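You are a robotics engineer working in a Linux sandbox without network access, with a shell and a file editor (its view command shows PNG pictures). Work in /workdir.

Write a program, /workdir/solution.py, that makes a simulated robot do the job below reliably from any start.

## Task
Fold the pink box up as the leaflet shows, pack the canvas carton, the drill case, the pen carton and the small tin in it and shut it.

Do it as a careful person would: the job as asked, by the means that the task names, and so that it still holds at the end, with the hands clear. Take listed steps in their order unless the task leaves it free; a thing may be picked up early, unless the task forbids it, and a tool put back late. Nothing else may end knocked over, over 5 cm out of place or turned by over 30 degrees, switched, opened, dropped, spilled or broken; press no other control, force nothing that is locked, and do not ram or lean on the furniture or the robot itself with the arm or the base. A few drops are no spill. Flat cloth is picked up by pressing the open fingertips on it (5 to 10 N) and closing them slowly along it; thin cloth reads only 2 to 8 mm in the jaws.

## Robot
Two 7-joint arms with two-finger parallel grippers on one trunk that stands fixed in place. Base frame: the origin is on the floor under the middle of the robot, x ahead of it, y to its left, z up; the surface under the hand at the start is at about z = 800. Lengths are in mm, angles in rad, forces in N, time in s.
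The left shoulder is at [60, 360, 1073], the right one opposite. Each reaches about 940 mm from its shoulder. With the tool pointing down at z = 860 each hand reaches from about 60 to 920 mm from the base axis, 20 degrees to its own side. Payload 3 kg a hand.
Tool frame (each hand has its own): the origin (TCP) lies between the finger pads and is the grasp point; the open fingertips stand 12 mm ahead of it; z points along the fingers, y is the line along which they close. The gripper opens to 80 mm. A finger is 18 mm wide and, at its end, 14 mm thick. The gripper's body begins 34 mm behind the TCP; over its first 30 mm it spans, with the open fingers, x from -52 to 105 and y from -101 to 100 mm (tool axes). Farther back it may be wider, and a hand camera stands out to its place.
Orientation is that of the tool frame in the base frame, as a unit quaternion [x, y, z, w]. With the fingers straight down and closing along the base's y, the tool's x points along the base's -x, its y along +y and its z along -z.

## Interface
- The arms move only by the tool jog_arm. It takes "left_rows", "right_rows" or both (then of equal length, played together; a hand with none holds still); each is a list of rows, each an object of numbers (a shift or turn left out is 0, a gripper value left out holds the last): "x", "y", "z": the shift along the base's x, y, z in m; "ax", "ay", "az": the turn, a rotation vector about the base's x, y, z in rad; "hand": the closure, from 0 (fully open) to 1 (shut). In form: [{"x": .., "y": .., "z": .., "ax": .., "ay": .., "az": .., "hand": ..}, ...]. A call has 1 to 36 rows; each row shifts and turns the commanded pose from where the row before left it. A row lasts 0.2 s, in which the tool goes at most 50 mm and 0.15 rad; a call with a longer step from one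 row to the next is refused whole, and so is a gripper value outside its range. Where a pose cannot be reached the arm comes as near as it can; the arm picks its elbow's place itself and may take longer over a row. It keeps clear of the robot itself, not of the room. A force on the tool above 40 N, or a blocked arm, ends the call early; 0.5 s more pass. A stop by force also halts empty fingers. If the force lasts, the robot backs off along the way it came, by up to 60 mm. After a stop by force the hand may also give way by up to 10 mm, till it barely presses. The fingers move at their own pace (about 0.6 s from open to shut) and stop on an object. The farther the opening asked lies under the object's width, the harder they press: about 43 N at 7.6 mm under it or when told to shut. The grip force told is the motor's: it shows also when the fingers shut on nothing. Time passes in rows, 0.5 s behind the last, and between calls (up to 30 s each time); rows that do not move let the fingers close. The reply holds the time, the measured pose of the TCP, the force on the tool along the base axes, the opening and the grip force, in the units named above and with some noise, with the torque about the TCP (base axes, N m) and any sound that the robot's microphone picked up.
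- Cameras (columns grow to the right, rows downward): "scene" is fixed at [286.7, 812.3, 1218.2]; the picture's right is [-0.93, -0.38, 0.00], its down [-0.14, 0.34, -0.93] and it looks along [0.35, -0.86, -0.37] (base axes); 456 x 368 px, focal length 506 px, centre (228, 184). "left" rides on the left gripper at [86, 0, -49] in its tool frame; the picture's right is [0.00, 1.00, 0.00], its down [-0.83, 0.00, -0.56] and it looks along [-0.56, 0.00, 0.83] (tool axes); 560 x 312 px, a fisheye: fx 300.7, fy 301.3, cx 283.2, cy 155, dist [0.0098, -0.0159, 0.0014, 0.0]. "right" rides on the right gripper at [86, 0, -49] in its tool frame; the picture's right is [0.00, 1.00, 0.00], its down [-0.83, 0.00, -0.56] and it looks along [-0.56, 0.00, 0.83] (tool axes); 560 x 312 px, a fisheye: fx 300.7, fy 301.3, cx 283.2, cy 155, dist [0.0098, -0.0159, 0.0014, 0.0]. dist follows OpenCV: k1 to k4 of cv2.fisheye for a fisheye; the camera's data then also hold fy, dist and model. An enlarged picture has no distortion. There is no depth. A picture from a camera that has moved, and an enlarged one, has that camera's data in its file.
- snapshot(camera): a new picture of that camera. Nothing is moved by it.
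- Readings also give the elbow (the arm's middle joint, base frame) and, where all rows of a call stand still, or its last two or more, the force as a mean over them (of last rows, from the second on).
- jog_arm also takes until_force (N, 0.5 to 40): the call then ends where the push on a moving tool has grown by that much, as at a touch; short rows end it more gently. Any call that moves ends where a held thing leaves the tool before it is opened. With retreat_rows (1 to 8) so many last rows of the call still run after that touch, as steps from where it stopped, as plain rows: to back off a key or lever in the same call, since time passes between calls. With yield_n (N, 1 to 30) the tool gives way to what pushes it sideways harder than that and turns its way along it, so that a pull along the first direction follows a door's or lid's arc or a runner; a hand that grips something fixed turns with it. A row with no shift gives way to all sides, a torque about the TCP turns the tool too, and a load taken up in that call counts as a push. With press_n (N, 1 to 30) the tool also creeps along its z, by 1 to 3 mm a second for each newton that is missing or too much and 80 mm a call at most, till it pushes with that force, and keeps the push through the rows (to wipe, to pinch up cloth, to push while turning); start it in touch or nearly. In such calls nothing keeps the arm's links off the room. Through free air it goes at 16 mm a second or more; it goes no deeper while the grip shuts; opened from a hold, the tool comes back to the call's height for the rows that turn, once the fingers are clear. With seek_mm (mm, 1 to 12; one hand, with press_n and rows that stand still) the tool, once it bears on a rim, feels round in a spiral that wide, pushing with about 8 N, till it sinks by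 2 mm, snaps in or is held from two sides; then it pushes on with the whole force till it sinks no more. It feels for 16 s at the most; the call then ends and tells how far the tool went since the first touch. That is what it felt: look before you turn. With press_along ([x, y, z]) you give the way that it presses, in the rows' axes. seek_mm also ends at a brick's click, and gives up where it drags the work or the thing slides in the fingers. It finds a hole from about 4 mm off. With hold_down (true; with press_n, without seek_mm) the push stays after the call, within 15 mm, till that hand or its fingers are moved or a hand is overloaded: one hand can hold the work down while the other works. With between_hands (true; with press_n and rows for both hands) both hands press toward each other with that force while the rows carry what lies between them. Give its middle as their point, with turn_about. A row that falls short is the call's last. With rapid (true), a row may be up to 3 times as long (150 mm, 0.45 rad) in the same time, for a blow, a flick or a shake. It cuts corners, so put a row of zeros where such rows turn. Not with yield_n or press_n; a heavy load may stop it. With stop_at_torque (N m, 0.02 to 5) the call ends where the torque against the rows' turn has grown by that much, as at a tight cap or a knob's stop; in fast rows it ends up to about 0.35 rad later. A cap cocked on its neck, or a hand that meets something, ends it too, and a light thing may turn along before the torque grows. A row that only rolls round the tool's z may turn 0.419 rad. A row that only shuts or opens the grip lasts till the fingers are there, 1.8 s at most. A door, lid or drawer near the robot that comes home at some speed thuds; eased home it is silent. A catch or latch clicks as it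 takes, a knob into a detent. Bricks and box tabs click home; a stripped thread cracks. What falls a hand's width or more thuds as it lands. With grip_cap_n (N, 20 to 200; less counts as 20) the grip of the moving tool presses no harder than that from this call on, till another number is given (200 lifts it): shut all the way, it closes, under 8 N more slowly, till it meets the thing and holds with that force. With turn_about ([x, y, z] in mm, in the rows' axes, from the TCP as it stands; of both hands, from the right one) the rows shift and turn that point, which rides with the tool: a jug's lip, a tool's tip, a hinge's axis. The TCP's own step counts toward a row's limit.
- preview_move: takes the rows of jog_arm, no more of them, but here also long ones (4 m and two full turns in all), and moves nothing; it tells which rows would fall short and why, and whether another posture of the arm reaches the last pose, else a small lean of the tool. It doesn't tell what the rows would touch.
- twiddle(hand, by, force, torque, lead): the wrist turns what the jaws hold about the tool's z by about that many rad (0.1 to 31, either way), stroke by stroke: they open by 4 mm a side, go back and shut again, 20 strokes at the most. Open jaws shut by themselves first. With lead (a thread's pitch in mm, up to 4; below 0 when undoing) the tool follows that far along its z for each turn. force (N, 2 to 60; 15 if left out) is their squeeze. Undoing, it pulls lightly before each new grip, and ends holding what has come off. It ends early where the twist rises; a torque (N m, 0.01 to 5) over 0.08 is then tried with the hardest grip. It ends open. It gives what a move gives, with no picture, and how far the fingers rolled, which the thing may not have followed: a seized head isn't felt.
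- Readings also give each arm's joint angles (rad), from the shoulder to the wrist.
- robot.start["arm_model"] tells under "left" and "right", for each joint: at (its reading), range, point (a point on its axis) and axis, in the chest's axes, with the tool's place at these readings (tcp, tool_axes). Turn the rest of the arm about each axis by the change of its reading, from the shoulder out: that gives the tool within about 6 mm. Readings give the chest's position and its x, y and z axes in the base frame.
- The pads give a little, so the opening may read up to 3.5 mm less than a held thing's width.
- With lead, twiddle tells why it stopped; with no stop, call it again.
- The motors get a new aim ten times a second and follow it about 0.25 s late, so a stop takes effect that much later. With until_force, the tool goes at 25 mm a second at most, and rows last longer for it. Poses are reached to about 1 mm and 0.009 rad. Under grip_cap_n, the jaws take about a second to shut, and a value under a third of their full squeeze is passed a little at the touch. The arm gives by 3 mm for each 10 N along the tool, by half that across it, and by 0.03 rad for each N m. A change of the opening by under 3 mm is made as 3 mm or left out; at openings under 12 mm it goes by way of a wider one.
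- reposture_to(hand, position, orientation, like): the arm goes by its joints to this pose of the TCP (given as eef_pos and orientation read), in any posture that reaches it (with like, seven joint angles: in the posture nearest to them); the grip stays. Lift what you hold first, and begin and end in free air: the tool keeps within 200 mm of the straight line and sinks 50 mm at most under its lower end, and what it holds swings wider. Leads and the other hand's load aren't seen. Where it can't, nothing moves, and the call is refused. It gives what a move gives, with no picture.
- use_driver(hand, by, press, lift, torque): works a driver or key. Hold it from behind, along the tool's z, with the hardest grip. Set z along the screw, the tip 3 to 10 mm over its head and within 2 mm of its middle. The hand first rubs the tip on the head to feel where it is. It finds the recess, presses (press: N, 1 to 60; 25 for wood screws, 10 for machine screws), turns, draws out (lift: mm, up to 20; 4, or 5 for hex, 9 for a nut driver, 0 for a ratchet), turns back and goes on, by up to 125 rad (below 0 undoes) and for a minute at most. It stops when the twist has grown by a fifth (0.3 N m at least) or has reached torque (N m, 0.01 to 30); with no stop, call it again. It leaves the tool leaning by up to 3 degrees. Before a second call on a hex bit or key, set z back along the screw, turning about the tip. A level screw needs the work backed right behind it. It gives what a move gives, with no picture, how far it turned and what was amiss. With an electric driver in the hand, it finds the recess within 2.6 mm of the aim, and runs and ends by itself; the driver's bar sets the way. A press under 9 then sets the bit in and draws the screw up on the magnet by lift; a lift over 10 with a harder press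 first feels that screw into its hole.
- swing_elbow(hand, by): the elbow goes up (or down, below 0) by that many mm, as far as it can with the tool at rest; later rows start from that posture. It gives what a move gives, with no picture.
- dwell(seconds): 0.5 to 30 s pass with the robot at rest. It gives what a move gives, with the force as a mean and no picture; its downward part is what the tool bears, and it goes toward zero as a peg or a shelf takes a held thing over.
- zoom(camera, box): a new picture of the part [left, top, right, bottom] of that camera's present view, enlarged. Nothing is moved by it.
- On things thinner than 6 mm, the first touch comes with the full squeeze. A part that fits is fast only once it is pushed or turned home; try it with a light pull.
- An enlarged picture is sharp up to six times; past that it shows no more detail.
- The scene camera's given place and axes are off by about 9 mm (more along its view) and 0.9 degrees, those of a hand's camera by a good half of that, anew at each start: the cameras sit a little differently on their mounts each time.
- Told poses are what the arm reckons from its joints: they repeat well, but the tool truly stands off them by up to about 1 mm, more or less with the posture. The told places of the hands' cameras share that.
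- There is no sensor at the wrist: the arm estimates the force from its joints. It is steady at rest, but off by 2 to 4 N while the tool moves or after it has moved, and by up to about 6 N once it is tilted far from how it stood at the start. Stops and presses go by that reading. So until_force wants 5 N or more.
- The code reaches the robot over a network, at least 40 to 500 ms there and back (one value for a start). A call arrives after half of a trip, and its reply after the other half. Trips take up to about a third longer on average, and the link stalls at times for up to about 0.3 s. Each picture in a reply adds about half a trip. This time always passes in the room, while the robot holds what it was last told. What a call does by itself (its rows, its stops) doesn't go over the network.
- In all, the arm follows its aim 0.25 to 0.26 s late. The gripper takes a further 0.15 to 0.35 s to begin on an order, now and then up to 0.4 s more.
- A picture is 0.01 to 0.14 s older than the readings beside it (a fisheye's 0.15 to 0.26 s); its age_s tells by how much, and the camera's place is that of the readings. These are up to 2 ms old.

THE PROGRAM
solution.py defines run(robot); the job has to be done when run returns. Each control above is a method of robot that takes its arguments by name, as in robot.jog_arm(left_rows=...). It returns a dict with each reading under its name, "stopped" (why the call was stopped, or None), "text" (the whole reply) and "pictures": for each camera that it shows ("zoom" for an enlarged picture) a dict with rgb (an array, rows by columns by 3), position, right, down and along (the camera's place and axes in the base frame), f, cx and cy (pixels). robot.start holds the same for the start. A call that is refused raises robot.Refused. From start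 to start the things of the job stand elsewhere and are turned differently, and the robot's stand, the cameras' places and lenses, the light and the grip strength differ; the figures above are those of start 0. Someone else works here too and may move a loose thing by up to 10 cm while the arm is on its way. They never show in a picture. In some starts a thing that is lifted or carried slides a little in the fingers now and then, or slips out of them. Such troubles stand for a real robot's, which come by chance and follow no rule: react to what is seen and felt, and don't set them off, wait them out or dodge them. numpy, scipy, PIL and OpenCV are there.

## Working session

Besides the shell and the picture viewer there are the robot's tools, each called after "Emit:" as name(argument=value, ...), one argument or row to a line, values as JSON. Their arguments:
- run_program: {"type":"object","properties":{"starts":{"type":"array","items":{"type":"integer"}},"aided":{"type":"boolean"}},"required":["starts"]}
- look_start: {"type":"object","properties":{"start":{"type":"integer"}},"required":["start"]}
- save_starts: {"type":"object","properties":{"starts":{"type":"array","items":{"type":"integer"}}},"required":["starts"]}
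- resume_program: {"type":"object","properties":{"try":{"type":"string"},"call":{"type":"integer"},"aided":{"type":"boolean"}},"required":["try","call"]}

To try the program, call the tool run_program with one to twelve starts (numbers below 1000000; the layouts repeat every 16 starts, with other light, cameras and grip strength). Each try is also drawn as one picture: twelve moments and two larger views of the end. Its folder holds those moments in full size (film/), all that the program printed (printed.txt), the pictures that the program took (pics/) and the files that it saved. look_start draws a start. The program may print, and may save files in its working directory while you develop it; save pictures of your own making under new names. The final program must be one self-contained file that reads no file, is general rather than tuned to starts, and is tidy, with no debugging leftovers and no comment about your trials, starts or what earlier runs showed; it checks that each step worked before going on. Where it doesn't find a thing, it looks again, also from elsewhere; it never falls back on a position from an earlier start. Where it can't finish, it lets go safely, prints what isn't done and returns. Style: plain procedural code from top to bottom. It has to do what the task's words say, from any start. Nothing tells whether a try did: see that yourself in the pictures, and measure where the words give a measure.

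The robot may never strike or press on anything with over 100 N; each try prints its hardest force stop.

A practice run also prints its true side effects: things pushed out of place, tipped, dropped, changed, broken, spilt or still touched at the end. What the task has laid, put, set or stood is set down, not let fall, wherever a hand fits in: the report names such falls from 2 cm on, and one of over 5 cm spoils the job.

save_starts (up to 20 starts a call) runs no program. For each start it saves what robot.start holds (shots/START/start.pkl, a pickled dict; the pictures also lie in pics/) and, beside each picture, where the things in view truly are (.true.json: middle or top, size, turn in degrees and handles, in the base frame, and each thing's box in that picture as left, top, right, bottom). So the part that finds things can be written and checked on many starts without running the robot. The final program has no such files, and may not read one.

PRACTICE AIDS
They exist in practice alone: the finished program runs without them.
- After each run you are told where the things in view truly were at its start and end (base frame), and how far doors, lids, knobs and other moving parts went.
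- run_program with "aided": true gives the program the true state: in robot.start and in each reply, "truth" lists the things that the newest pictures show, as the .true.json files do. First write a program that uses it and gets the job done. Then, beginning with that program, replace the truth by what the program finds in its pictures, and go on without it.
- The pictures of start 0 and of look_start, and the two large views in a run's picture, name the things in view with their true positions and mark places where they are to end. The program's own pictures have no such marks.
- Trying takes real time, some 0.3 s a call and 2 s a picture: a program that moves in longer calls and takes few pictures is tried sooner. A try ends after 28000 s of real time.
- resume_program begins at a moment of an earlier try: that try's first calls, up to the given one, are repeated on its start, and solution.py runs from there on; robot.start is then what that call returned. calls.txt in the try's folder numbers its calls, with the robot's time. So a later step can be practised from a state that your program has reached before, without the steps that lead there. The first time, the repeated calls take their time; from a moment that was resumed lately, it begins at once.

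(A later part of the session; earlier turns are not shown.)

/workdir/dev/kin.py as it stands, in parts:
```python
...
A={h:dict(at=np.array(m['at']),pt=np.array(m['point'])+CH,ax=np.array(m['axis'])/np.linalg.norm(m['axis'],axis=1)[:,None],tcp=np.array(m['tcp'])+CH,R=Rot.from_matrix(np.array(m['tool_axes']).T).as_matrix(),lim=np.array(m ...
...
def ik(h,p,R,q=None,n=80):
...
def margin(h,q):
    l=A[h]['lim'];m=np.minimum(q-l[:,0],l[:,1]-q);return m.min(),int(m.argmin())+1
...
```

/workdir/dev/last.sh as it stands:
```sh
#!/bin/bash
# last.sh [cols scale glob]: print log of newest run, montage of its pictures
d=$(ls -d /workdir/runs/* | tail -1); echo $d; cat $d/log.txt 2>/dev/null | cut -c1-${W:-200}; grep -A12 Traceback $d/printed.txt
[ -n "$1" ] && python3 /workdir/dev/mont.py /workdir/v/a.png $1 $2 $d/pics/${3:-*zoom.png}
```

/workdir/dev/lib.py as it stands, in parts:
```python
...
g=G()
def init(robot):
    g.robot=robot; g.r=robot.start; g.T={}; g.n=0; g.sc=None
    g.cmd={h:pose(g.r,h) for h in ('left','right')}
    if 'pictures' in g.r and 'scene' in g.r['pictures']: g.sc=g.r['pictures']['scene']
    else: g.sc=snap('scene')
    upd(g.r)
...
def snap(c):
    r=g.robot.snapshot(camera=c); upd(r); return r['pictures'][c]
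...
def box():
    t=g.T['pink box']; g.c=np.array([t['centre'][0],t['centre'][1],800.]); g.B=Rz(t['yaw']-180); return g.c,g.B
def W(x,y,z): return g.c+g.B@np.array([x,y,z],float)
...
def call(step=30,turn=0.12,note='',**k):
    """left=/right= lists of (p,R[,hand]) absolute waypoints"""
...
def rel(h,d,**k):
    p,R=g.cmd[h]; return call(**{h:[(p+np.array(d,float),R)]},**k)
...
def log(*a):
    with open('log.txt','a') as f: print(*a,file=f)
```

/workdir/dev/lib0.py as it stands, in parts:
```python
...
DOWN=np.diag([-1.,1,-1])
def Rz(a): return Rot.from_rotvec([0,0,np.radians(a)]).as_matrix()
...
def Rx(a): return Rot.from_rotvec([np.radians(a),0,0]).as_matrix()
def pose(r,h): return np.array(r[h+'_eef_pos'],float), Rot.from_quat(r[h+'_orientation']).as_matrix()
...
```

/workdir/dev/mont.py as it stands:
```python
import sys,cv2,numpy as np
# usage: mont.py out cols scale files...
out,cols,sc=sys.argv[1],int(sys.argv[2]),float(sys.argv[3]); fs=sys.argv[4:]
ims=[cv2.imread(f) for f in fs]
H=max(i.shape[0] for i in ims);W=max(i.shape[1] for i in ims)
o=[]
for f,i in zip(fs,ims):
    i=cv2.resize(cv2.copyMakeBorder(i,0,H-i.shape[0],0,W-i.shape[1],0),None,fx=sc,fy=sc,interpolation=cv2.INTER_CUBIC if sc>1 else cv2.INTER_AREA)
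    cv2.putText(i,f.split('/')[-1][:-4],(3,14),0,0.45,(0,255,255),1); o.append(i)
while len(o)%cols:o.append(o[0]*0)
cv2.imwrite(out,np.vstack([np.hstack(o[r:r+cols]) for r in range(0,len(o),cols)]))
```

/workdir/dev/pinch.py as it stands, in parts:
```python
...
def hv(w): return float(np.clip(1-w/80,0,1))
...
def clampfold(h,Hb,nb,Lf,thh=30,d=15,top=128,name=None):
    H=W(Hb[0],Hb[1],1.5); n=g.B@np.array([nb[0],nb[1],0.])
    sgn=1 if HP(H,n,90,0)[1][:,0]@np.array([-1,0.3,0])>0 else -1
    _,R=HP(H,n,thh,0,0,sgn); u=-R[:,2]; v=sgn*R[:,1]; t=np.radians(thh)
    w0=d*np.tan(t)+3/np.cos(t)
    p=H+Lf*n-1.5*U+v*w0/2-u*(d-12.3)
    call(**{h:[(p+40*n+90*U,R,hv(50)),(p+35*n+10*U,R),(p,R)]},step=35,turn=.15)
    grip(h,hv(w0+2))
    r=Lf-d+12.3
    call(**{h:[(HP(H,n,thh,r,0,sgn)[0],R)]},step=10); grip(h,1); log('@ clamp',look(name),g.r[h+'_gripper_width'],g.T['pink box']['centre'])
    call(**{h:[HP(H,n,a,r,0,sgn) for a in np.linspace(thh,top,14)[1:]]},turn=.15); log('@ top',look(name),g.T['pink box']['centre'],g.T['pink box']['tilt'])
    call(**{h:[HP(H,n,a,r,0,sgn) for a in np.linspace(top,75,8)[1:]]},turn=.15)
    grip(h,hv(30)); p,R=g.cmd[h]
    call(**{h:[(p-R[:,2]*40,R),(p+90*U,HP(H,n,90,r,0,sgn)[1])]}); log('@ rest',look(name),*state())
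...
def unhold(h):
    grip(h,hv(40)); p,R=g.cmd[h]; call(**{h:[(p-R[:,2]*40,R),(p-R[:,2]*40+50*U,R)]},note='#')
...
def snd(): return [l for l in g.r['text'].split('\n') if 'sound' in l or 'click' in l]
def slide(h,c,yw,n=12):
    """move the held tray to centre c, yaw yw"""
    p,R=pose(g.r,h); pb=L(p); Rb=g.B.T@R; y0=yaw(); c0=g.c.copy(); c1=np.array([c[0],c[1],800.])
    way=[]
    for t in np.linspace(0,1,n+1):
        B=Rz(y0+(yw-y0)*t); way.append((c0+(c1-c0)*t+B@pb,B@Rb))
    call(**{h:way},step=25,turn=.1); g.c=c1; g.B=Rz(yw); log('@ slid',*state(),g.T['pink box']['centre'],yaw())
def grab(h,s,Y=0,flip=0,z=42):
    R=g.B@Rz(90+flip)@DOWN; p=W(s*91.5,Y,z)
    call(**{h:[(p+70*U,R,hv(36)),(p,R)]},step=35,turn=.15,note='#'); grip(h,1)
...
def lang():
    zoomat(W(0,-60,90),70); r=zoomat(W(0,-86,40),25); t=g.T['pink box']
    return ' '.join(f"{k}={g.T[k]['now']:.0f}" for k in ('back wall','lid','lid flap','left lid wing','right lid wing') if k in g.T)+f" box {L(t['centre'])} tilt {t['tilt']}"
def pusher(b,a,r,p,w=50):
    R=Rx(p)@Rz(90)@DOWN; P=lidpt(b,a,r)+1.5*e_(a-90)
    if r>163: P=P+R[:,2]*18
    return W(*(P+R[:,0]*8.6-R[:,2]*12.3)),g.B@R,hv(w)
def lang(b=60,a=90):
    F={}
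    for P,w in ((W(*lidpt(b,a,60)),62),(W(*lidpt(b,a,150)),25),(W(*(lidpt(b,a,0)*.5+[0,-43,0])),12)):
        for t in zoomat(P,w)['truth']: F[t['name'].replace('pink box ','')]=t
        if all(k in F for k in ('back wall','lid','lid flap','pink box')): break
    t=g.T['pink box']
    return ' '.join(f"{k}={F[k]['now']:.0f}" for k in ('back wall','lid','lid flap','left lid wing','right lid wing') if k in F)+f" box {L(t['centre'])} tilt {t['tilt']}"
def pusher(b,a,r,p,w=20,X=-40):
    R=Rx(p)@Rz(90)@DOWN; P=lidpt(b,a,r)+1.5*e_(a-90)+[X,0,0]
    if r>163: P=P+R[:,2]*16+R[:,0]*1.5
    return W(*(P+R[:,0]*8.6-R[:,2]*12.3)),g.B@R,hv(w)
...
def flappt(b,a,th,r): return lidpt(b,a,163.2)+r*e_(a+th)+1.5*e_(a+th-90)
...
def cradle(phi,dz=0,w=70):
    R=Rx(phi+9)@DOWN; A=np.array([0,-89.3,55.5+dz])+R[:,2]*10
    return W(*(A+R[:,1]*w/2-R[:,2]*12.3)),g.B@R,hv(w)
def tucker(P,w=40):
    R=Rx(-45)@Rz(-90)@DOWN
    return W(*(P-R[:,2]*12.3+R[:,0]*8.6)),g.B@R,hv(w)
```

```bash
cd /workdir; dev/last.sh; ls runs/034_start13/pics | wc -l
```

```text
/workdir/runs/034_start13
[ 638. -267.  800.] -1.0
 r [  -0.3 -334.5   34.5] err [-0.3  0.2  1. ] 0.1 F [-1.2  3.2  2.9] w 39.7
 l [-19.4  99.6  66.5] err [0.6 0.4 0.1] 0.3 F [0.5 1.5 2.9] w 59.6
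 l [-20.4 101.7  59. ] err [-0.3  2.5  3.6] 0.3 F [0.3 2.  7.3] w 59.6
 r [   0.6 -286.7  142.7] err [0.6 0.3 1.1] 0.1 F [-3.5  1.8  2.4] w 39.7
 box [0. 0. 0.] tilt 0
 r [  -0.4 -265.8  128. ] err [-0.4 -0.1  0.9] 0.2 F [-0.4  0.5  3. ] w 39.7
 box [0. 0. 0.] tilt 0
 r [  0.4 -97.2 215.3] err [0.4 0.3 0.8] 0.3 F [-2.   2.3  4. ] w 39.7
 box [0. 0. 0.] tilt 0
 r [  0.3  -1.1 175. ] err [0.3 0.1 0.8] 0.3 F [-1.9 -0.8  0.9] w 39.7
 box [0. 0. 0.] tilt 0
 l [-20.5 169.8  75.5] err [-0.5  0.6  0.1] 0.3 F [0.2 1.9 2.1] w 59.6
 r [ -0.2  39.  102.2] err [-0.2 -0.3  0.6] 0.2 F [0.  1.6 3.2] w 39.7
 box [0. 0. 0.] tilt 0
 r [  0.1   9.7 158. ] err [ 0.1 -0.4  0.6] 0.3 F [0.1 3.5 2.3] w 39.7
 r [ -0.2 -19.9 188.1] err [-0.7 -0.   0.7] 0.3 F [-0.7  2.2 -0.3] w 39.7
 box [0. 0. 0.] tilt 0
 r [  0.3 -65.2  81.4] err [ 0.3 -0.4  0.8] 0.2 F [-1.2  2.2  3.7] w 69.7
 box [0. 0. 0.] tilt 0
 r [  0.3 -60.   76.2] err [0.4 0.5 0.7] 0.2 F [-0.9  0.7  3.3] w 69.7
 box [0. 0. 0.] tilt 0
 l [  0.  107.4 104.3] err [0.  1.  0.4] 0.1 F [0.6 1.8 2.4] w 39.7
 l [ -0.3 107.2 104.6] err [-0.  13.6 10.3] 0.0 F [0.7 1.9 2.6] w 39.7 left hand out of reach, approached as far as the arm can: row 1 (row 1: joint 1, 2 at its end (1 is at the sho
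 box [0. 0. 0.] tilt 0
 l [ -0.3 107.2 104.5] err [ 0.1 23.2 13.6] 0.0 F [0.7 1.9 2.6] w 39.7 left hand out of reach, approached as far as the arm can: row 1 (row 1: joint 1, 2 at its end (1 is at the sho
 box [0. 0. 0.] tilt 0
 l [ -0.4 107.  104.5] err [ 0.  22.2 30.9] 0.0 F [0.4 2.  2.8] w 39.7 r [  0.2 -59.5  73.3] err [ 0.2 -2.2  3.4] 6.8 F [-3.1  2.4  3.2] w 69.7 left hand out of reach, approached as far as the arm can
 box [0. 0. 0.] tilt 0
 l [ -0.4 174.7 131.9] err [-0.5 -0.1 -0.7] 0.1 F [1.3 2.4 2.2] w 39.7
 box [0. 0. 0.] tilt 0
 r [  0.1 -54.7  63.7] err [0.1 0.4 0.5] 0.2 F [-0.3  2.1  3.5] w 69.7
 box [0. 0. 0.] tilt 0 []
 r [  0.2 -54.5  61.1] err [0.2 0.1 0.3] 0.2 F [-0.8  2.9  4.4] w 69.7
 box [0. 0. 0.] tilt 0 []
 r [ -0.3 -64.  150.9] err [-0.4  0.6  0.1] 0.2 F [-0.6  1.4  2.3] w 69.7
 box [0. 0. 0.] tilt 0
 box [0. 0. 0.] tilt 0
104
```

View /workdir/runs/034_start13/film.png

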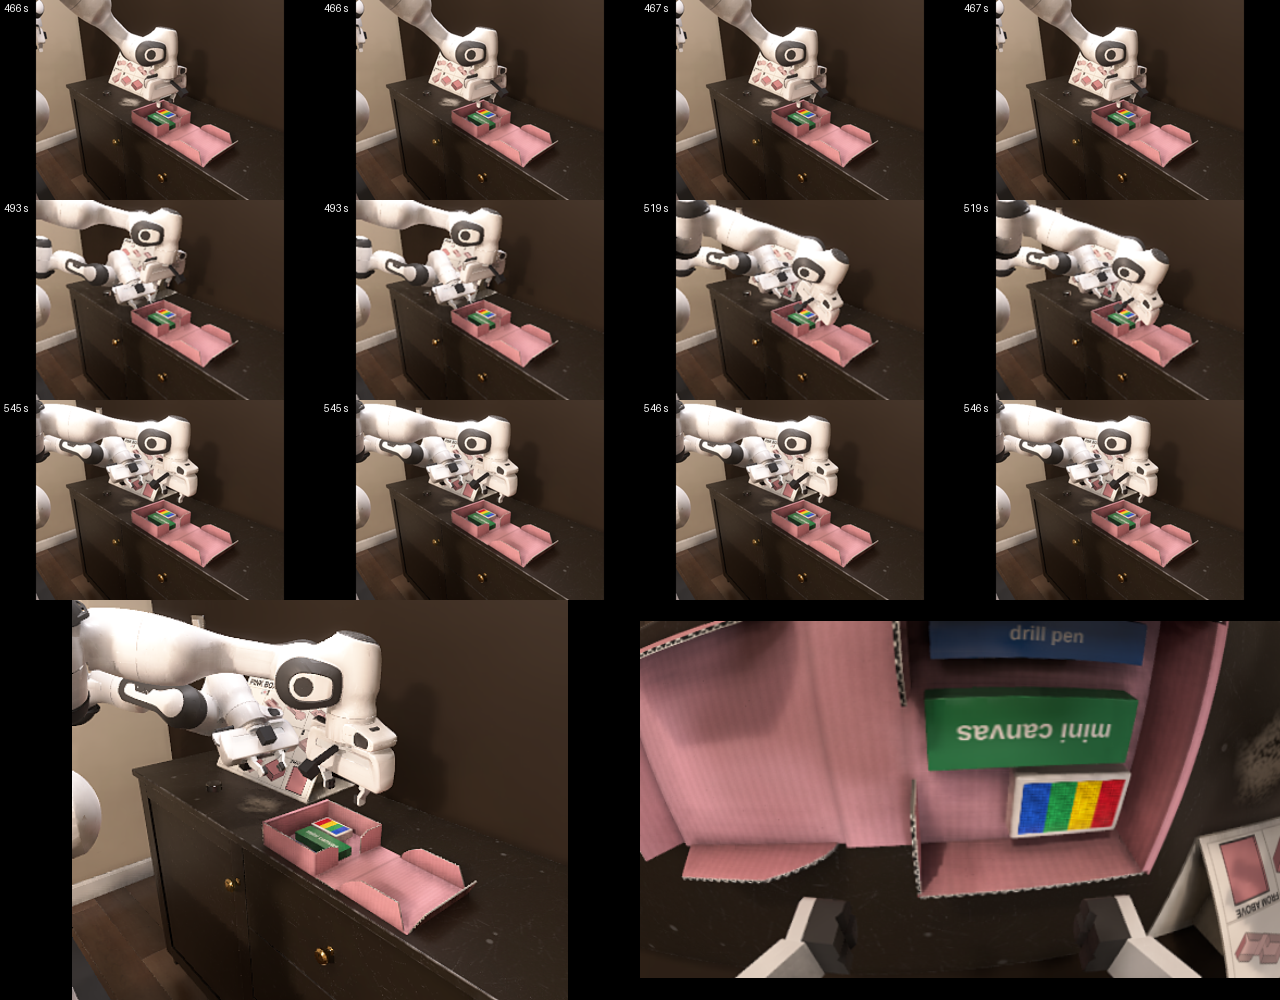

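```bash
cd /workdir; ls runs/034_start13/pics | head -20; head -20 runs/034_start13/calls.txt; tail -5 runs/034_start13/calls.txt; python3 dev/mont.py v/a.png 4 0.6 $(ls runs/034_start13/pics/*zoom.png | sed -n '1p;4p;7p;10p;13p;16p;19p;22p')
```

```text
360_scene.json
360_scene.png
361_right.json
361_right.png
367_zoom.json
367_zoom.png
368_zoom.json
368_zoom.png
369_zoom.json
369_zoom.png
371_zoom.json
371_zoom.png
372_zoom.json
372_zoom.png
373_zoom.json
373_zoom.png
375_zoom.json
375_zoom.png
376_zoom.json
376_zoom.png
1 2.3 s jog_arm
2 4.4 s jog_arm
3 5.8 s jog_arm
4 7.8 s jog_arm
5 9.2 s jog_arm
6 9.4 s zoom
7 11.1 s jog_arm
8 12.4 s jog_arm
9 14.4 s jog_arm
10 15.8 s jog_arm
11 16.1 s zoom
12 17.5 s jog_arm
13 18.9 s jog_arm
14 20.9 s jog_arm
15 22.2 s jog_arm
16 22.7 s zoom
17 24.2 s jog_arm
18 25.6 s jog_arm
19 27.6 s jog_arm
20 29.0 s jog_arm
378 543.8 s zoom
379 544.2 s zoom
380 544.5 s zoom
381 544.9 s snapshot
382 545.3 s snapshot
```

View /workdir/v/a.png

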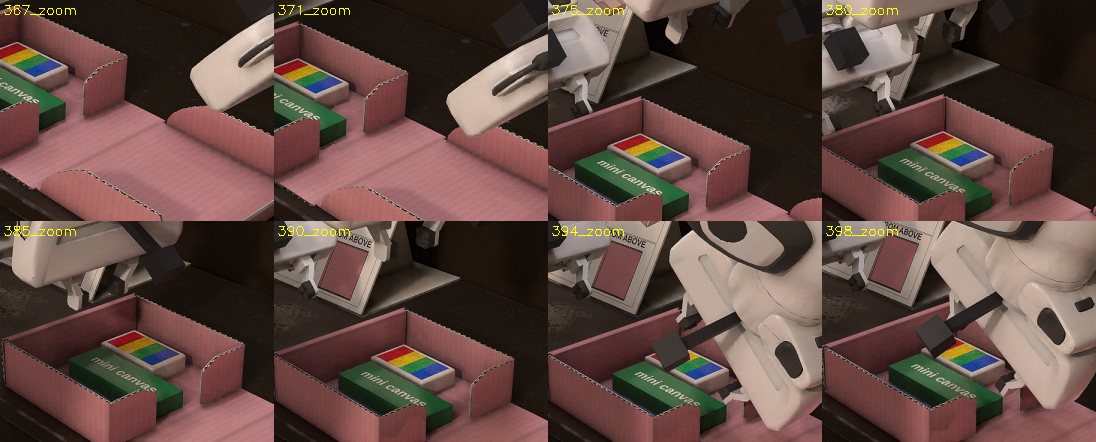

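```bash
cd /workdir; grep '@' runs/032_start13/log.txt | tail -22 | cut -c1-200; cat runs/034_start13/printed.txt | head; cat runs/034_start13/pics/361_right.json; ls runs/032_start13 runs/034_start13; sed -n 300,312p runs/032_start13/calls.txt
```

```text
@ top 123.0 [722.0, -268.0, 802.0] 0
@ rest 63.8 [1. 1.] 0.0
@ clamp 28.5 2.3 [725.0, -268.0, 802.0]
@ top 123.4 [724.0, -269.0, 802.0] 0
@ rest 63.7 [ 0. -3.] -1.0
@ slid [-1. -1.] -0.0 [624.0, -271.0, 802.0] -25.0
@ clamp 27.9 2.3 [625.0, -270.0, 802.0]
@ top 123.9 [623.0, -270.0, 803.0] 1
@ rest 64.1 [-1.  1.] -0.0
@ slid [0. 0.] -1.0 [631.0, -270.0, 801.0] -1.0
@ set 63.6
@ 130 133.0 [3. 0.] 0.0
@ flat 172.0 [-5. -1.] 0.0
@ rest 94.8 [-4.  2.] -2.0
@ set 63.4
@ 130 131.2 [3. 0.] 0.0
@ flat 172.0 [6. 0.] 0.0
@ rest 94.3 [2. 2.] 2.0
@ placed drill case [49.6 23.9 13. ] -91.0 0 [1. 0.] 0.0
@ placed small tin [ 51.  -56.1  12. ] -137.0 0 [1. 0.] 0.0
@ placed pen carton [-62.9  -5.1  12. ] 89.0 0 [0. 0.] 0.0
@ placed canvas carton [-6.8 -9.1 13. ] -90.0 0 [0. 0.] 0.0
{"position": [629.1, -386.2, 961.1], "right": [-0.9998, 0.0185, 0.0052], "down": [0.0183, 0.8315, 0.5554], "along": [0.0059, 0.5553, -0.8316], "f": 300.7, "cx": 283.2, "cy": 155.0, "fy": 301.3, "dist": [0.0098, -0.0159, 0.0014, 0.0], "model": "fisheye", "age_s": 0.168}runs/032_start13:
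calls.txt
film
film.png
log.txt
pics
printed.txt
solution.py

runs/034_start13:
calls.txt
film
film.png
log.txt
pics
printed.txt
solution.py
300 454.4 s jog_arm
301 456.2 s jog_arm
302 459.8 s jog_arm
303 462.0 s jog_arm
304 463.6 s jog_arm
305 464.9 s jog_arm
306 465.3 s snapshot
307 465.7 s zoom
308 466.1 s snapshot
```

```bash
cd /workdir; cat runs/030_start13/solution.py; cut -c1-170 runs/030_start13/log.txt | grep -v '^#' | head -40;  cat runs/031_start13/solution.py; cut -c1-170 runs/031_start13/log.txt | grep -v '^#' | head -40; cat dev/kin.py
```

```text
import sys; sys.path.insert(0,'/workdir/dev')
from pinch import *
def run(robot):
    init(robot); zoomat(np.array([611,-110,800.]),60); box(); xe=523
    g.r=robot.jog_arm(right_rows=[{'hand':hv(40)}],grip_cap_n=200)
    call(left=[(np.array([480,200,1000.]),DOWN)],step=45,turn=.15)
    grab('right',-1,Y=20); slide('right',(xe+100,-180),-25); unhold('right')
    R=g.B@Rx(-45)@Rz(-90)@DOWN; p=W(-30,90.5,53.7)-R[:,2]*12.3
    q,Q,hh=pusher(0,0,163.2,35); back=g.B@np.array([0,-1.,0])
    call(right=[(q+back*40+130*U,Q,hh),(q+back*40-4*U,Q),(q-4*U,Q)],step=35,turn=.15); log(lang(0,0))
    call(left=[(p+80*U,R,hv(60)),(p+4*U,R)],step=35,turn=.15); call(left=[(p-7*U,R)],step=5)
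    call(right=[pusher(b,b,163.2,p) for b,p in ((0,35),(10,35),(20,35),(30,35))],step=15); log(lang(30,30))
    call(right=[pusher(b,b,163.2,p) for b,p in ((45,35),(60,33),(75,28),(90,22))],step=20); log(lang(90,90))
    call(right=[pusher(90,105,163.2,15),pusher(90,120,145,12),pusher(90,135,145,10)],step=20); log(lang(90,135))
    call(right=[pusher(88,142,110,5),pusher(86,150,78,0)],step=15); log(lang(88,150))
    for b,a in ((84,156),(82,160),(82,164),(84,168),(86,172),(89,177)):
        call(right=[pusher(b,a,78,0)],step=5); log(b,a,lang(b,a))
    rel('left',g.B@(0,40,40))
    call(right=[pusher(90,180,78,0)],step=5); log(lang(90,180));rel('right',(0,0,-6),step=5); log(lang(90,180)); rel('right',(0,0,60),step=10); log(lang(90,180)); snap('right'); snap('scene')
 l [-136.2  308.7  200.1] err [0.2 0.  0.1] 0.4 F [ 0.5 -0.2 -0.7] w 50.6
 r [-60.  -11.7  42.2] err [1.2 1.  0. ] 0.4 F [-0.6  2.3  2.6] w 2.8
@ slid [2. 0.] -0.0 [625.0, -180.0, 802.0] -25.0
 r [ -38.9 -308.7  -12.2] err [ 1.2 -0.1  0.6] 0.4 F [1.3 2.3 0.7] w 19.8
back wall=0 lid=-0 lid flap=94 left lid wing=94 right lid wing=94 box [0. 0. 1.] tilt 0
 l [-30.1  99.1  67.7] err [-0.1 -0.1  1.3] 0.5 F [1.4 2.8 2.5] w 59.6
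 l [-29.8 100.4  59.1] err [0.7 1.  3.7] 0.4 F [2.2 3.9 8.7] w 59.5
 r [ -39.8 -280.4   99.9] err [0.4 0.4 0.3] 0.4 F [-1.8 -0.6 -0.4] w 19.8
lid=13 lid flap=94 left lid wing=94 right lid wing=94 box [-0.9 -0.4  3. ] tilt 1
 r [-39.6 -94.5 210.7] err [ 1.   1.2 -0.1] 0.3 F [0.4 0.8 1.8] w 19.8
lid=10 lid flap=94 left lid wing=94 right lid wing=94 box [-0.5 -1.3  1. ] tilt 0
 r [-39.6   5.7 169.5] err [0.9 1.  0.5] 0.5 F [-1.   0.2  3.8] w 19.9
lid=45 lid flap=94 left lid wing=94 right lid wing=94 box [-0.5 -1.3  1. ] tilt 0
 r [-39.6 -31.  107.4] err [0.8 0.7 0.1] 0.4 F [-1.8  3.   3.6] w 19.8
back wall=90 lid=58 lid flap=94 right lid wing=94 box [-0.5 -1.3  1. ] tilt 0
 r [-39.5 -28.7 100.7] err [1.  1.  0.8] 0.4 F [-2.4  2.1  3.7] w 19.7
84 156 back wall=90 lid=64 lid flap=94 right lid wing=94 box [-0.5 -1.3  1. ] tilt 0
 r [-39.6 -28.2  95.3] err [1.  1.2 0.6] 0.4 F [-1.5  3.3  3.7] w 19.8
82 160 back wall=90 lid=68 lid flap=94 right lid wing=94 box [-0.5 -1.3  1. ] tilt 0
 r [-39.6 -26.6  90.4] err [1.  1.  0.9] 0.3 F [-2.   2.7  2.9] w 19.8
82 164 back wall=90 lid=72 lid flap=94 right lid wing=94 box [-0.5 -1.3  1. ] tilt 0
 r [-39.2 -25.8  88.4] err [ 0.3 -1.3  3.9] 0.3 F [-7.2 -4.7 12.8] w 19.9
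84 168 back wall=91 lid=73 lid flap=94 right lid wing=94 box [ 0.4 -0.9  1. ] tilt 0
 r [-38.3 -23.5  87.8] err [ 0.9 -2.3  8.5] 0.4 F [-10.8  -8.8  26.7] w 19.8
86 172 back wall=91 lid=73 lid flap=95 right lid wing=94 box [0.5 1.3 1. ] tilt 0
 r [-37.  -22.2  88.8] err [ 1.1 -4.9 16.1] 0.6 F [-0.6  0.1  5.1] w 19.7 stops so far: 1, the hardest at 46 N stopped in row 2 (right hand): the force on the tool passed
89 177 back wall=91 lid=73 lid flap=96 right lid wing=94 box [1.9 3.1 1. ] tilt 0
 l [-28.6 142.1  98. ] err [-1.3 -1.1 -0.7] 0.2 F [1.7 2.6 3.6] w 59.6 stops so far: 1, the hardest at 46 N
 r [-36.3 -19.5  88.5] err [ 2.4 -3.7 19.9] 0.8 F [-2.5  2.5  6.9] w 19.6 stops so far: 2, the hardest at 48 N stopped in row 5 (right hand): the force on the tool passed
back wall=90 lid=73 lid flap=95 right lid wing=94 box [2.8 5.7 1. ] tilt 0
 r [-36.1 -19.3  88.1] err [0.2 0.1 5.6] 0.2 F [-5.6 -0.4 21.7] w 19.7 stops so far: 2, the hardest at 48 N
back wall=91 lid=73 lid flap=94 right lid wing=94 box [2.8 5.7 1. ] tilt 0
 r [-36.5 -20.2 141.6] err [-0.5 -0.6 -0.9] 0.2 F [0.2 3.7 1.8] w 19.8 stops so far: 2, the hardest at 48 N
lid=57 lid flap=94 left lid wing=94 right lid wing=94 box [2.9 8.  1. ] tilt 0
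import sys; sys.path.insert(0,'/workdir/dev')
from pinch import *
def run(robot):
    init(robot); zoomat(np.array([631,-174,800.]),60); box(); xe=523
    R=g.B@Rx(-45)@Rz(-90)@DOWN
    T=lambda Y,z:(W(-10,Y,z)-R[:,2]*12.3+R[:,0]*8.6,R,hv(40))
    call(right=[pusher(90,150,78,0),pusher(90,163,78,0)],step=8); log(lang(90,163))
    rel('right',(0,0,-2.5)); log(lang(90,163))
    call(left=[T(100,73),T(84,72)],step=15); log(lang(90,163))
    call(left=[T(76,72)],step=4); log(lang(90,163))
    call(left=[T(70,72)],step=4); log(lang(90,163))
    call(right=[pusher(90,169,78,0)],step=4); log(lang(90,169),snd())
    call(left=[T(110,85),T(150,130)],step=25); log(lang(90,169))
    for a in (174,178,180): call(right=[pusher(90,a,78,0)],step=4); log(a,lang(90,a),snd())
    rel('right',(0,0,-5),step=5); log(lang(90,180),snd()); rel('right',(0,0,90),step=10); log(lang(90,180)); 
    robot.dwell(seconds=10); log(lang(90,180)); snap('right'); snap('scene')
 r [-39.1 -20.9  91.2] err [ 0.8 -0.4 -0.1] 0.2 F [-1.4  1.4  4.5] w 19.7 stops so far: 2, the hardest at 48 N
back wall=88 lid=75 lid flap=94 right lid wing=94 box [0. 0. 1.] tilt 0
 r [-39.2 -20.6  89.1] err [ 0.8 -0.   0.3] 0.2 F [-1.3  2.1  5.8] w 19.8 stops so far: 2, the hardest at 48 N
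back wall=88 lid=77 lid flap=94 right lid wing=94 box [0. 0. 1.] tilt 0
 l [-9.4 99.1 74.7] err [0.7 0.  0.1] 0.1 F [0.7 3.6 1.1] w 40.3 stops so far: 2, the hardest at 48 N
back wall=88 lid=77 lid flap=94 right lid wing=94 box [0. 0. 1.] tilt 0
 l [-9.5 90.8 75.2] err [ 0.5 -0.2  0.6] 0.2 F [0.8 4.1 3.3] w 40.3 stops so far: 2, the hardest at 48 N
back wall=88 lid=77 lid flap=94 right lid wing=94 box [0. 0. 1.] tilt 0
 l [-9.8 85.1 74.5] err [ 0.3  0.2 -0.1] 0.1 F [1.4 4.2 2.2] w 40.3 stops so far: 2, the hardest at 48 N
back wall=88 lid=77 lid flap=105 right lid wing=94 box [0. 0. 1.] tilt 0
 r [-38.6 -18.7  83.6] err [ 1.3 -0.5  0.1] 0.2 F [-2.5  0.3  6.2] w 19.8 stops so far: 2, the hardest at 48 N
back wall=88 lid=81 lid flap=108 right lid wing=94 box [0. 0. 1.] tilt 0 []
 l [-10.  164.9 132.5] err [ 0.1  0.1 -0.1] 0.2 F [1.3 2.9 0.6] w 40.3 stops so far: 2, the hardest at 48 N
back wall=88 lid=81 lid flap=94 right lid wing=94 box [0. 0. 1.] tilt 0
 r [-39.1 -17.4  76.9] err [ 0.9 -0.1  0.2] 0.2 F [-0.8  1.2  4.8] w 19.8 stops so far: 2, the hardest at 48 N
174 back wall=88 lid=86 lid flap=94 right lid wing=94 box [0. 0. 1.] tilt 0 []
 r [-38.7 -17.6  71.5] err [ 1.  -0.9  0.2] 0.2 F [-2.3  0.   5.8] w 19.8 stops so far: 2, the hardest at 48 N
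178 back wall=88 lid=90 lid flap=94 right lid wing=94 box [0. 0. 1.] tilt 0 []
 r [-39.3 -16.9  68.6] err [ 0.7 -0.2  0. ] 0.2 F [-0.9  0.6  5.3] w 19.8 stops so far: 2, the hardest at 48 N
180 back wall=88 lid=92 lid flap=94 right lid wing=94 box [0. 0. 1.] tilt 0 []
 r [-39.3 -16.5  65.6] err [0.9 0.2 2. ] 0.2 F [-1.7 -0.5  8.3] w 19.8 stops so far: 2, the hardest at 48 N
back wall=89 lid=94 lid flap=93 right lid wing=94 box [0. 0. 1.] tilt 0 []
 r [-39.  -17.1 153.2] err [ 0.8 -0.5 -0.4] 0.2 F [-2.4  0.6  1.2] w 19.8 stops so far: 2, the hardest at 48 N
lid=57 lid flap=93 left lid wing=93 right lid wing=94 box [-0.9 -0.4  1. ] tilt 0
lid=57 lid flap=93 left lid wing=93 right lid wing=94 box [-0.9 -0.4  1. ] tilt 0
import numpy as np,pickle
from scipy.spatial.transform import Rotation as Rot
from lib0 import *
M=pickle.load(open('/workdir/shots/0/start.pkl','rb'))['arm_model']
CH=np.array([0,0,1073.])
def rod(a,t):
    K=np.array([[0,-a[2],a[1]],[a[2],0,-a[0]],[-a[1],a[0],0]]); return np.eye(3)+np.sin(t)*K+(1-np.cos(t))*K@K
A={h:dict(at=np.array(m['at']),pt=np.array(m['point'])+CH,ax=np.array(m['axis'])/np.linalg.norm(m['axis'],axis=1)[:,None],tcp=np.array(m['tcp'])+CH,R=Rot.from_matrix(np.array(m['tool_axes']).T).as_matrix(),lim=np.array(m['range'])) for h,m in M.items()}
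def fk(h,q):
    a=A[h];R=np.eye(3);t=np.zeros(3);P=[];X=[]
    for i in range(7):
        P.append(R@a['pt'][i]+t);X.append(R@a['ax'][i])
        Q=rod(a['ax'][i],q[i]-a['at'][i]); t=R@(a['pt'][i]-Q@a['pt'][i])+t; R=R@Q
    return R@a['tcp']+t,R@a['R'],np.array(P),np.array(X)
def ik(h,p,R,q=None,n=80):
    a=A[h]; q=np.array(a['at'] if q is None else q,float)
    for it in range(n):
        p0,R0,P,X=fk(h,q)
        e=np.r_[(p-p0)/300,Rot.from_matrix(R@R0.T).as_rotvec()]
        if np.linalg.norm(e)<5e-4: break
        J=np.vstack([np.cross(X,p0-P).T/300,X.T])
        for k in range(2):
            d=J.T@np.linalg.solve(J@J.T+1e-3*np.eye(6),e)
            bad=((q<=a['lim'][:,0])&(d<0))|((q>=a['lim'][:,1])&(d>0))
            if not bad.any():break
            J[:,bad]=0
        q=np.clip(q+d*min(1,0.2/np.abs(d).max()),a['lim'][:,0],a['lim'][:,1])
    return q,np.linalg.norm(e)*300
def margin(h,q):
    l=A[h]['lim'];m=np.minimum(q-l[:,0],l[:,1]-q);return m.min(),int(m.argmin())+1
if __name__=='__main__':
    print(fk('right',[0.045, 0.305, 0.023, 2.475, -0.031, 0.361, -0.005])[0],fk('left',[0.627, 1.309, 0.208, 0.764, -0.23, 0.649, 0.003])[0])
    # tilt limits (deg) in four directions
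    for h,pts in (('right',[(x,y) for y in (-100,-300,-550) for x in (450,500,600,700,800,860)]),('left',[(x,y) for y in (-100,-200,-300) for x in (500,600,700)])):
        for x,y in pts:
            out=[]
            for name,f in (('point+x',lambda a:Ry(-a)),('-x',Ry),('+y',Rx),('-y',lambda a:Rx(-a))):
                q=None;ok=[]
                for a in range(0,91,5):
                    q,e=ik(h,np.array([x,y,830.]),f(a)@DOWN,q,40)
                    if e<2 and fk(h,q)[2][3][2]>1000: ok.append(a)
                out.append(f'{name}:{ok[0]}..{ok[-1]}' if ok else name+':none')
            print(h,x,y,*out)
```

```bash
cd /workdir
cat > v/r1.py <<'E'
import sys; sys.path.insert(0,'/workdir/dev')
from kin import *
for yw in (-25,-15,0):
  for xe in (455,520,585):
    out=[]
    for y in (-200,-160,-120,-80,-40,0):
        B=Rz(yw); c=np.array([xe+85,y,800.]); R=B@Rx(-45)@Rz(-90)@DOWN
        q=None
        for P in ((0,180,160),(0,120,100),(0,84,72)):
            q,e=ik('left',c+B@np.array(P),R,q,120)
        out.append(f'{y}:{e:.0f}/{margin("left",q)[0]:.2f}j{margin("left",q)[1]}')
    print(yw,xe,*out)
print(A['left']['lim'],A['right']['lim'])
E
python3 v/r1.py
```

```text
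-25 455 -200:0/0.98j2 -160:0/1.05j2 -120:0/1.10j2 -80:0/1.15j2 -40:0/1.11j4 0:0/1.06j4
-25 520 -200:0/0.80j2 -160:0/0.88j2 -120:0/0.94j2 -80:0/0.99j2 -40:0/1.03j2 0:0/1.07j2
-25 585 -200:0/0.54j2 -160:0/0.65j2 -120:0/0.72j2 -80:0/0.79j2 -40:0/0.84j2 0:0/0.87j2
-15 455 -200:0/1.07j2 -160:0/1.13j2 -120:0/1.09j4 -80:0/1.03j4 -40:0/0.98j4 0:0/0.93j4
-15 520 -200:0/0.91j2 -160:0/0.98j2 -120:0/1.04j2 -80:0/1.09j2 -40:0/1.13j2 0:0/1.16j2
-15 585 -200:0/0.72j2 -160:0/0.80j2 -120:0/0.86j2 -80:0/0.91j2 -40:0/0.96j2 0:0/0.99j2
0 455 -200:0/1.02j6 -160:0/1.03j4 -120:0/0.95j4 -80:0/0.88j4 -40:0/0.82j4 0:0/0.77j4
0 520 -200:0/1.02j2 -160:0/1.09j2 -120:0/1.14j4 -80:0/1.07j4 -40:0/1.02j4 0:0/0.97j4
0 585 -200:0/0.87j2 -160:0/0.94j2 -120:0/1.00j2 -80:0/1.05j2 -40:0/1.09j2 0:0/1.12j2
[[-2.86234  2.86234]
 [-1.72788  1.72788]
 [-2.86234  2.86234]
 [ 0.10472  3.03687]
 [-2.86234  2.86234]
 [-0.57596  3.12414]
 [-3.64774  2.07694]] [[-2.86234  2.86234]
 [-1.72788  1.72788]
 [-2.86234  2.86234]
 [ 0.10472  3.03687]
 [-2.86234  2.86234]
 [-0.57596  3.12414]
 [-3.64774  2.07694]]
```

```bash
cd /workdir; cat > solution.py <<'E'
import sys; sys.path.insert(0,'/workdir/dev')
from pinch import *
def jj(): log('J',g.r['left_joint angles'],g.r['right_joint angles'],g.r['left_elbow'],g.r['right_elbow'])
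def run(robot):
    init(robot); snap('right'); log(list(g.T)); jj()
    if 'pink box' not in g.T: log('no truth'); return
    box(); xe=523
    g.r=robot.jog_arm(right_rows=[{'hand':hv(40)}],grip_cap_n=200)
    g.r=robot.reposture_to(hand='left',position=[480,300,1000],orientation=[0,1,0,0],like=[0,0,0,2.25,0,1,0]); g.cmd['left']=pose(g.r,'left'); jj(); log(g.r['time_s'])
    grab('right',-1,Y=20); slide('right',(xe+90,-140),-20); unhold('right')
    R=g.B@Rx(-45)@Rz(-90)@DOWN; p=W(-30,90.5,53.7)-R[:,2]*12.3
    q,Q,hh=pusher(0,0,163.2,35); back=g.B@np.array([0,-1.,0])
    call(right=[(q+back*50+130*U,Q,hh),(q+back*50-6*U,Q),(q-6*U,Q)],step=35,turn=.15); log(lang(0,0))
    call(left=[(p+80*U,R,hv(60)),(p+4*U,R)],step=35,turn=.15); call(left=[(p-7*U,R)],step=5); jj()
    call(right=[pusher(b,b,163.2,p) for b,p in ((0,35),(10,35),(20,35),(30,35))],step=15); log(lang(30,30))
    call(right=[pusher(b,b,163.2,p) for b,p in ((45,35),(60,33),(75,28),(90,22))],step=20); log(lang(90,90))
    call(right=[pusher(90,105,163.2,15),pusher(90,120,145,12),pusher(90,132,145,10)],step=20); log(lang(90,132))
    rel('left',g.B@(0,70,20))
    call(right=[pusher(90,a,140,5,40,0) for a in (145,155,166)],step=15); log(lang(90,166))
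    call(right=[pusher(90,a,140,5,40,0) for a in (155,140)],step=15); rel('right',(0,-30,30)); log(lang(90,147)); box()
    p,R,hh=cradle(33)
    call(right=[(p+100*U,g.B@Rz(45)@DOWN,hh),(p+g.B@(0,-10,25),R),(p,R)],step=25,turn=.15); log(lang(90,147))
    call(right=[cradle(27),cradle(22)],step=5); log(lang(90,158))
    call(left=[tucker(flappt(90,158,64,28)+[0,25,20]),tucker(flappt(90,158,64,28)+[0,5,3])],step=25)
    call(left=[tucker(flappt(90,158,t,28)) for t in (70,85)],step=4); log(lang(90,158))
    call(left=[tucker(flappt(90,158,t,28)) for t in (95,106)],step=4); log(lang(90,158))
    call(left=[tucker(np.array([0,70,z])) for z in (80,71,71)],right=[cradle(f) for f in (18.5,15,11.5)],step=40); log(lang(90,168))
    call(left=[tucker(np.array([0,100,75])),tucker(np.array([0,160,130]))],step=25); log(lang(90,168))
    call(right=[cradle(6),cradle(0)],step=5,turn=.04); log(lang(90,180),snd())
    call(right=[cradle(-4)],step=5,turn=.04); log(lang(90,180),snd())
    rel('right',(0,-10,90),step=10); log(lang(90,180)); 
    robot.dwell(seconds=10); log(lang(90,180)); snap('right'); snap('scene'); jj()
E
```

```text
(no output)
```

Emit:
resume_program(
  try="032_start13",
  call=305,
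  aided=true,
)

```text
start 13: the program ran to its end; ended at 560 s after 79 calls; force stops 6, the hardest at 69 N; side effects: none; picture: runs/035_start13/film.png
truly, at the start (base frame, mm): pink box middle [660.0, -290.0, 801.0], turned -174.0 degrees; canvas carton middle [636.0, 262.0, 810.0], turned 89.0 degrees; pink box inside top [660.0, -291.0, 803.0], turned -174.0 degrees; drill case middle [639.0, -19.0, 810.0], turned -80.0 degrees; pen carton middle [564.0, 200.0, 809.0], turned 103.0 degrees; small tin middle [653.0, 150.0, 809.0], turned 172.0 degrees; pink box right side middle [542.0, -302.0, 801.0], turned to 0.0 degrees (shut 90.0, open 0.0); pink box front wall middle [648.0, -177.0, 801.0], turned to -0.0 degrees (shut 90.0, open 0.0); pink box back wall middle [672.0, -402.0, 801.0], turned to -0.0 degrees (shut 90.0, open 0.0); pink box right front ear middle [531.0, -190.0, 801.0], turned to -0.0 degrees (shut 90.0, open 0.0); pink box right back ear middle [554.0, -414.0, 801.0], turned to 0.0 degrees (shut 90.0, open 0.0); pink box wall top middle [645.0, -147.0, 801.0], turned to -0.0 degrees (shut 90.0, open 0.0); pink box left side middle [777.0, -277.0, 801.0], turned to 0.0 degrees (shut 90.0, open 0.0); pink box inner wall middle [642.0, -118.0, 801.0], turned to -0.0 degrees (shut 90.0, open 0.0); pink box left front ear middle [765.0, -165.0, 801.0], turned to -0.0 degrees (shut 90.0, open 0.0); pink box left back ear middle [789.0, -389.0, 801.0], turned to 0.0 degrees (shut 90.0, open 0.0)
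truly, at the end (base frame, mm): pink box middle [639.0, -188.0, 801.0], turned 172.0 degrees; canvas carton middle [630.0, -195.0, 813.0], turned -97.0 degrees; pink box inside top [638.0, -190.0, 803.0], turned 172.0 degrees; drill case middle [695.0, -162.0, 813.0], turned -97.0 degrees; pen carton middle [574.0, -165.0, 812.0], turned 72.0 degrees; small tin middle [701.0, -228.0, 812.0], turned -142.0 degrees; pink box lid flap middle [622.0, -302.0, 985.0], turned to 64.7 degrees (shut 90.0, open 0.0); pink box wall top middle [651.0, -106.0, 854.0], turned to 91.4 degrees (shut 90.0, open 0.0); pink box left lid wing middle [706.0, -316.0, 897.0], turned to 94.7 degrees (shut 90.0, open 0.0); leaflet middle [846.0, 136.0, 933.0], turned -88.0 degrees; pink box lid middle [619.0, -324.0, 894.0], turned to 79.2 degrees (shut 90.0, open 0.0); pink box front wall middle [651.0, -103.0, 828.0], turned to 89.5 degrees (shut 90.0, open 0.0); pink box inner wall middle [650.0, -110.0, 828.0], turned to 87.8 degrees (shut 90.0, open 0.0); pink box right lid wing middle [537.0, -291.0, 897.0], turned to 94.2 degrees (shut 90.0, open 0.0); pink box left side middle [729.0, -202.0, 828.0], turned to 89.3 degrees (shut 90.0, open 0.0); pink box right front ear middle [589.0, -97.0, 828.0], turned to 89.6 degrees (shut 90.0, open 0.0)
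truly, parts that move: pink box right side turns from 90 (shut) to 0 (open) degrees: 0 at the start, 0 to 90.4 on the way, 89.4 at the end; pink box front wall turns from 90 (shut) to 0 (open) degrees: -0 at the start, -0 to 89.5 on the way, 89.5 at the end; pink box back wall turns from 90 (shut) to 0 (open) degrees: -0 at the start, -0.5 to 1.3 on the way, -0 at the end; pink box right front ear turns from 90 (shut) to 0 (open) degrees: -0 at the start, -0 to 89.6 on the way, 89.6 at the end; pink box right back ear turns from 90 (shut) to 0 (open) degrees: 0 at the start, 0 to 139.4 on the way, 126.5 at the end; pink box wall top turns from 90 (shut) to 0 (open) degrees: -0 at the start, -0 to 94.7 on the way, 91.4 at the end; pink box left side turns from 90 (shut) to 0 (open) degrees: 0 at the start, 0 to 89.8 on the way, 89.3 at the end; pink box inner wall turns from 90 (shut) to 0 (open) degrees: -0 at the start, -0 to 89.7 on the way, 87.8 at the end
```

```bash
cd /workdir; dev/last.sh
```

```text
/workdir/runs/035_start13
['pink box', 'canvas carton', 'inside', 'drill case', 'pen carton', 'small tin', 'right back ear', 'left back ear', 'right side', 'wall top', 'left side', 'back wall', 'inner wall', 'front wall', 'rig
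J [2.178, 0.749, -2.484, 2.679, 0.478, 1.143, -0.661] [-2.15, -0.44, 2.22, 2.1, 0.473, 0.826, -1.766] [6.0, 193.9, 1348.9] [213.0, -245.9, 1338.1]
J [-0.002, -0.276, 0.143, 2.566, 0.052, 0.853, 0.101] [-2.15, -0.442, 2.222, 2.098, 0.473, 0.826, -1.766] [51.9, 348.1, 1399.0] [214.2, -245.1, 1336.8]
472.2
# r [-90.7  20.   42.3] err [0.8 0.  0.3] 0.2 F [-0.6  1.   1.4] w 36.2
 r [-109.2  173.8   42.5] err [0.5 0.3 0. ] 0.4 F [-1.7 -0.9  2.5] w 2.8
@ slid [ 1. -1.] -0.0 [614.0, -141.0, 802.0] -19.999999999999996
# r [-91.9  20.9 132.1] err [ 0.4 -0.2 -0.4] 0.4 F [-0.4  0.8  2.2] w 39.8
 r [ -39.8 -308.5  -14.6] err [0.4 0.5 0.2] 0.3 F [-0.8  1.5  2.4] w 19.8
back wall=-0 lid=-0 lid flap=64 left lid wing=94 right lid wing=94 box [ 1.4 16.5  1. ] tilt 0
 l [-29.9  98.8  67.9] err [-0.  -0.4  1.5] 0.5 F [1.5 2.4 5. ] w 59.5
 l [-29.3  97.9  66.1] err [ 0.2 -1.5 10.7] 0.6 F [-1.9  0.7 24.1] w 59.6
J [0.215, 0.717, 0.307, 1.693, 0.824, 0.86, -2.072] [-1.527, 0.761, 1.0, 2.642, -0.187, 0.215, -1.658] [316.0, 278.7, 1259.1] [139.9, -606.9, 1271.2]
 r [ -40.1 -280.7   99.5] err [-0.   0.2 -0.1] 0.3 F [-0.5  0.6  2.6] w 19.8
lid=13 lid flap=63 left lid wing=94 right lid wing=94 box [ 1.7 18.7  2. ] tilt 0
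 r [-39.3 -95.  211. ] err [1.  0.7 0.2] 0.2 F [-3.6  3.7  4.4] w 19.6
lid=54 lid flap=63 left lid wing=94 right lid wing=94 box [ 1.7 18.7  1. ] tilt 0
 r [-38.6   0.1 174.7] err [1.8 0.7 0.5] 0.2 F [-0.8  1.1  5.4] w 19.8
lid=89 lid flap=65 left lid wing=120 right lid wing=116 box [ 1.7 18.7  1. ] tilt 0
 l [-29.1 168.8  75.5] err [ 0.7 -0.7  0.1] 0.4 F [0.3 2.4 2.4] w 59.6
 r [  2.9  36.6 121. ] err [ 1.7 -3.6 19.4] 1.1 F [-1.   2.5  7.3] w 39.6 stops so far: 1, the hardest at 51 N stopped in row 8 (right hand): the force on the tool passed its limit at 51 N (the readin
lid=129 lid flap=65 left lid wing=154 right lid wing=147 box [26.  45.6  1. ] tilt 0
 r [ -1.   10.2 156.5] err [-1.   0.4 -0.9] 0.4 F [-0.5  3.   3.2] w 39.8 stops so far: 1, the hardest at 51 N
 r [  8.5 -17.6 186.7] err [-1.5  1.  -0.7] 0.4 F [0.4 1.9 1.1] w 39.7 stops so far: 1, the hardest at 51 N
lid=92 lid flap=65 left lid wing=105 right lid wing=105 box [19.1 41.   1. ] tilt 0
 r [  6.2 -65.2 179.2] err [ 6.2 -1.  98.6] 46.5 F [-2.5  1.6  6.4] w 69.8 stops so far: 2, the hardest at 56 N stopped in row 8 (right hand): the force on the tool passed its limit at 56 N (the readi
lid=105 lid flap=68 left lid wing=100 right lid wing=100 box [ 6.3 -2.4  1. ] tilt 0
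 r [ 10.8 -59.1 179.3] err [ 10.9   0.3 103.8] 34.4 F [1.3 1.8 5. ] w 69.8 stops so far: 3, the hardest at 56 N stopped in row 5 (right hand): the force on the tool passed its limit at 47 N (the readi
lid=108 lid flap=68 left lid wing=101 right lid wing=101 box [ 6.4 -3.4  1. ] tilt 0
 l [ -0.5 106.8 103.8] err [-0.4  0.5 -0.1] 0.2 F [1.  2.8 3. ] w 39.6 stops so far: 3, the hardest at 56 N
 l [-0.  95.1 94.8] err [0.1 1.5 0.5] 0.2 F [0.7 2.8 3.2] w 39.6 stops so far: 3, the hardest at 56 N
lid=108 lid flap=67 left lid wing=101 right lid wing=101 box [ 6.4 -3.4  1. ] tilt 0
 l [ 0.1 84.8 90.7] err [ 0.2  0.7 -0.2] 0.2 F [1.5 2.7 1.8] w 39.6 stops so far: 3, the hardest at 56 N
lid=108 lid flap=67 left lid wing=101 right lid wing=101 box [ 6.4 -3.4  1. ] tilt 0
 l [-0.7 86.2 74.6] err [-0.6  1.5  1. ] 0.2 F [0.8 3.3 2.8] w 39.6 r [ 10.4 -57.5 135.8] err [10.3 -1.3 65.9] 12.6 F [-3.8  2.5  9.1] w 69.4 stops so far: 4, the hardest at 69 N stopped in row 5 (rig
lid=133 lid flap=65 left lid wing=151 right lid wing=144 box [  2.2 -78.2   1. ] tilt 0
 l [ -0.3 174.6 133. ] err [-0.3 -0.1  0.4] 0.2 F [-0.1  1.7  2.4] w 39.6 stops so far: 4, the hardest at 69 N
lid=132 lid flap=65 left lid wing=151 right lid wing=144 box [  2.2 -78.2   1. ] tilt 0
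 r [ 13.5 -55.6 133.4] err [13.4 -1.9 70.2] 12.7 F [-0.6  1.1  7.9] w 70.0 stops so far: 5, the hardest at 69 N stopped in row 6 (right hand): the force on the tool passed its limit at 49 N (the readi
lid=131 lid flap=65 left lid wing=151 right lid wing=144 box [  0.3 -79.4   1. ] tilt 0 []
 r [ 14.6 -52.6 129.5] err [14.7  0.5 68.7] 9.9 F [-0.4  3.1  6.9] w 69.7 stops so far: 6, the hardest at 69 N stopped in row 7 (right hand): the force on the tool passed its limit at 50 N (the readin
lid=130 lid flap=65 left lid wing=153 right lid wing=146 box [  1.4 -80.3   1. ] tilt 0 []
 r [ 14.8 -63.4 217.3] err [-0.9 -0.8 -2.2] 0.2 F [0.9 2.  0.8] w 67.0 stops so far: 6, the hardest at 69 N
lid=79 lid flap=65 left lid wing=95 right lid wing=94 box [  1.3 -79.3   1. ] tilt 0
lid=79 lid flap=65 left lid wing=95 right lid wing=94 box [  1.3 -79.3   1. ] tilt 0
J [0.056, 0.531, 0.29, 1.815, 0.88, 0.86, -1.991] [-1.775, -0.593, 1.864, 1.906, 0.876, 1.112, -0.262] [286.0, 324.0, 1305.9] [176.9, -184.0, 1322.0]
```

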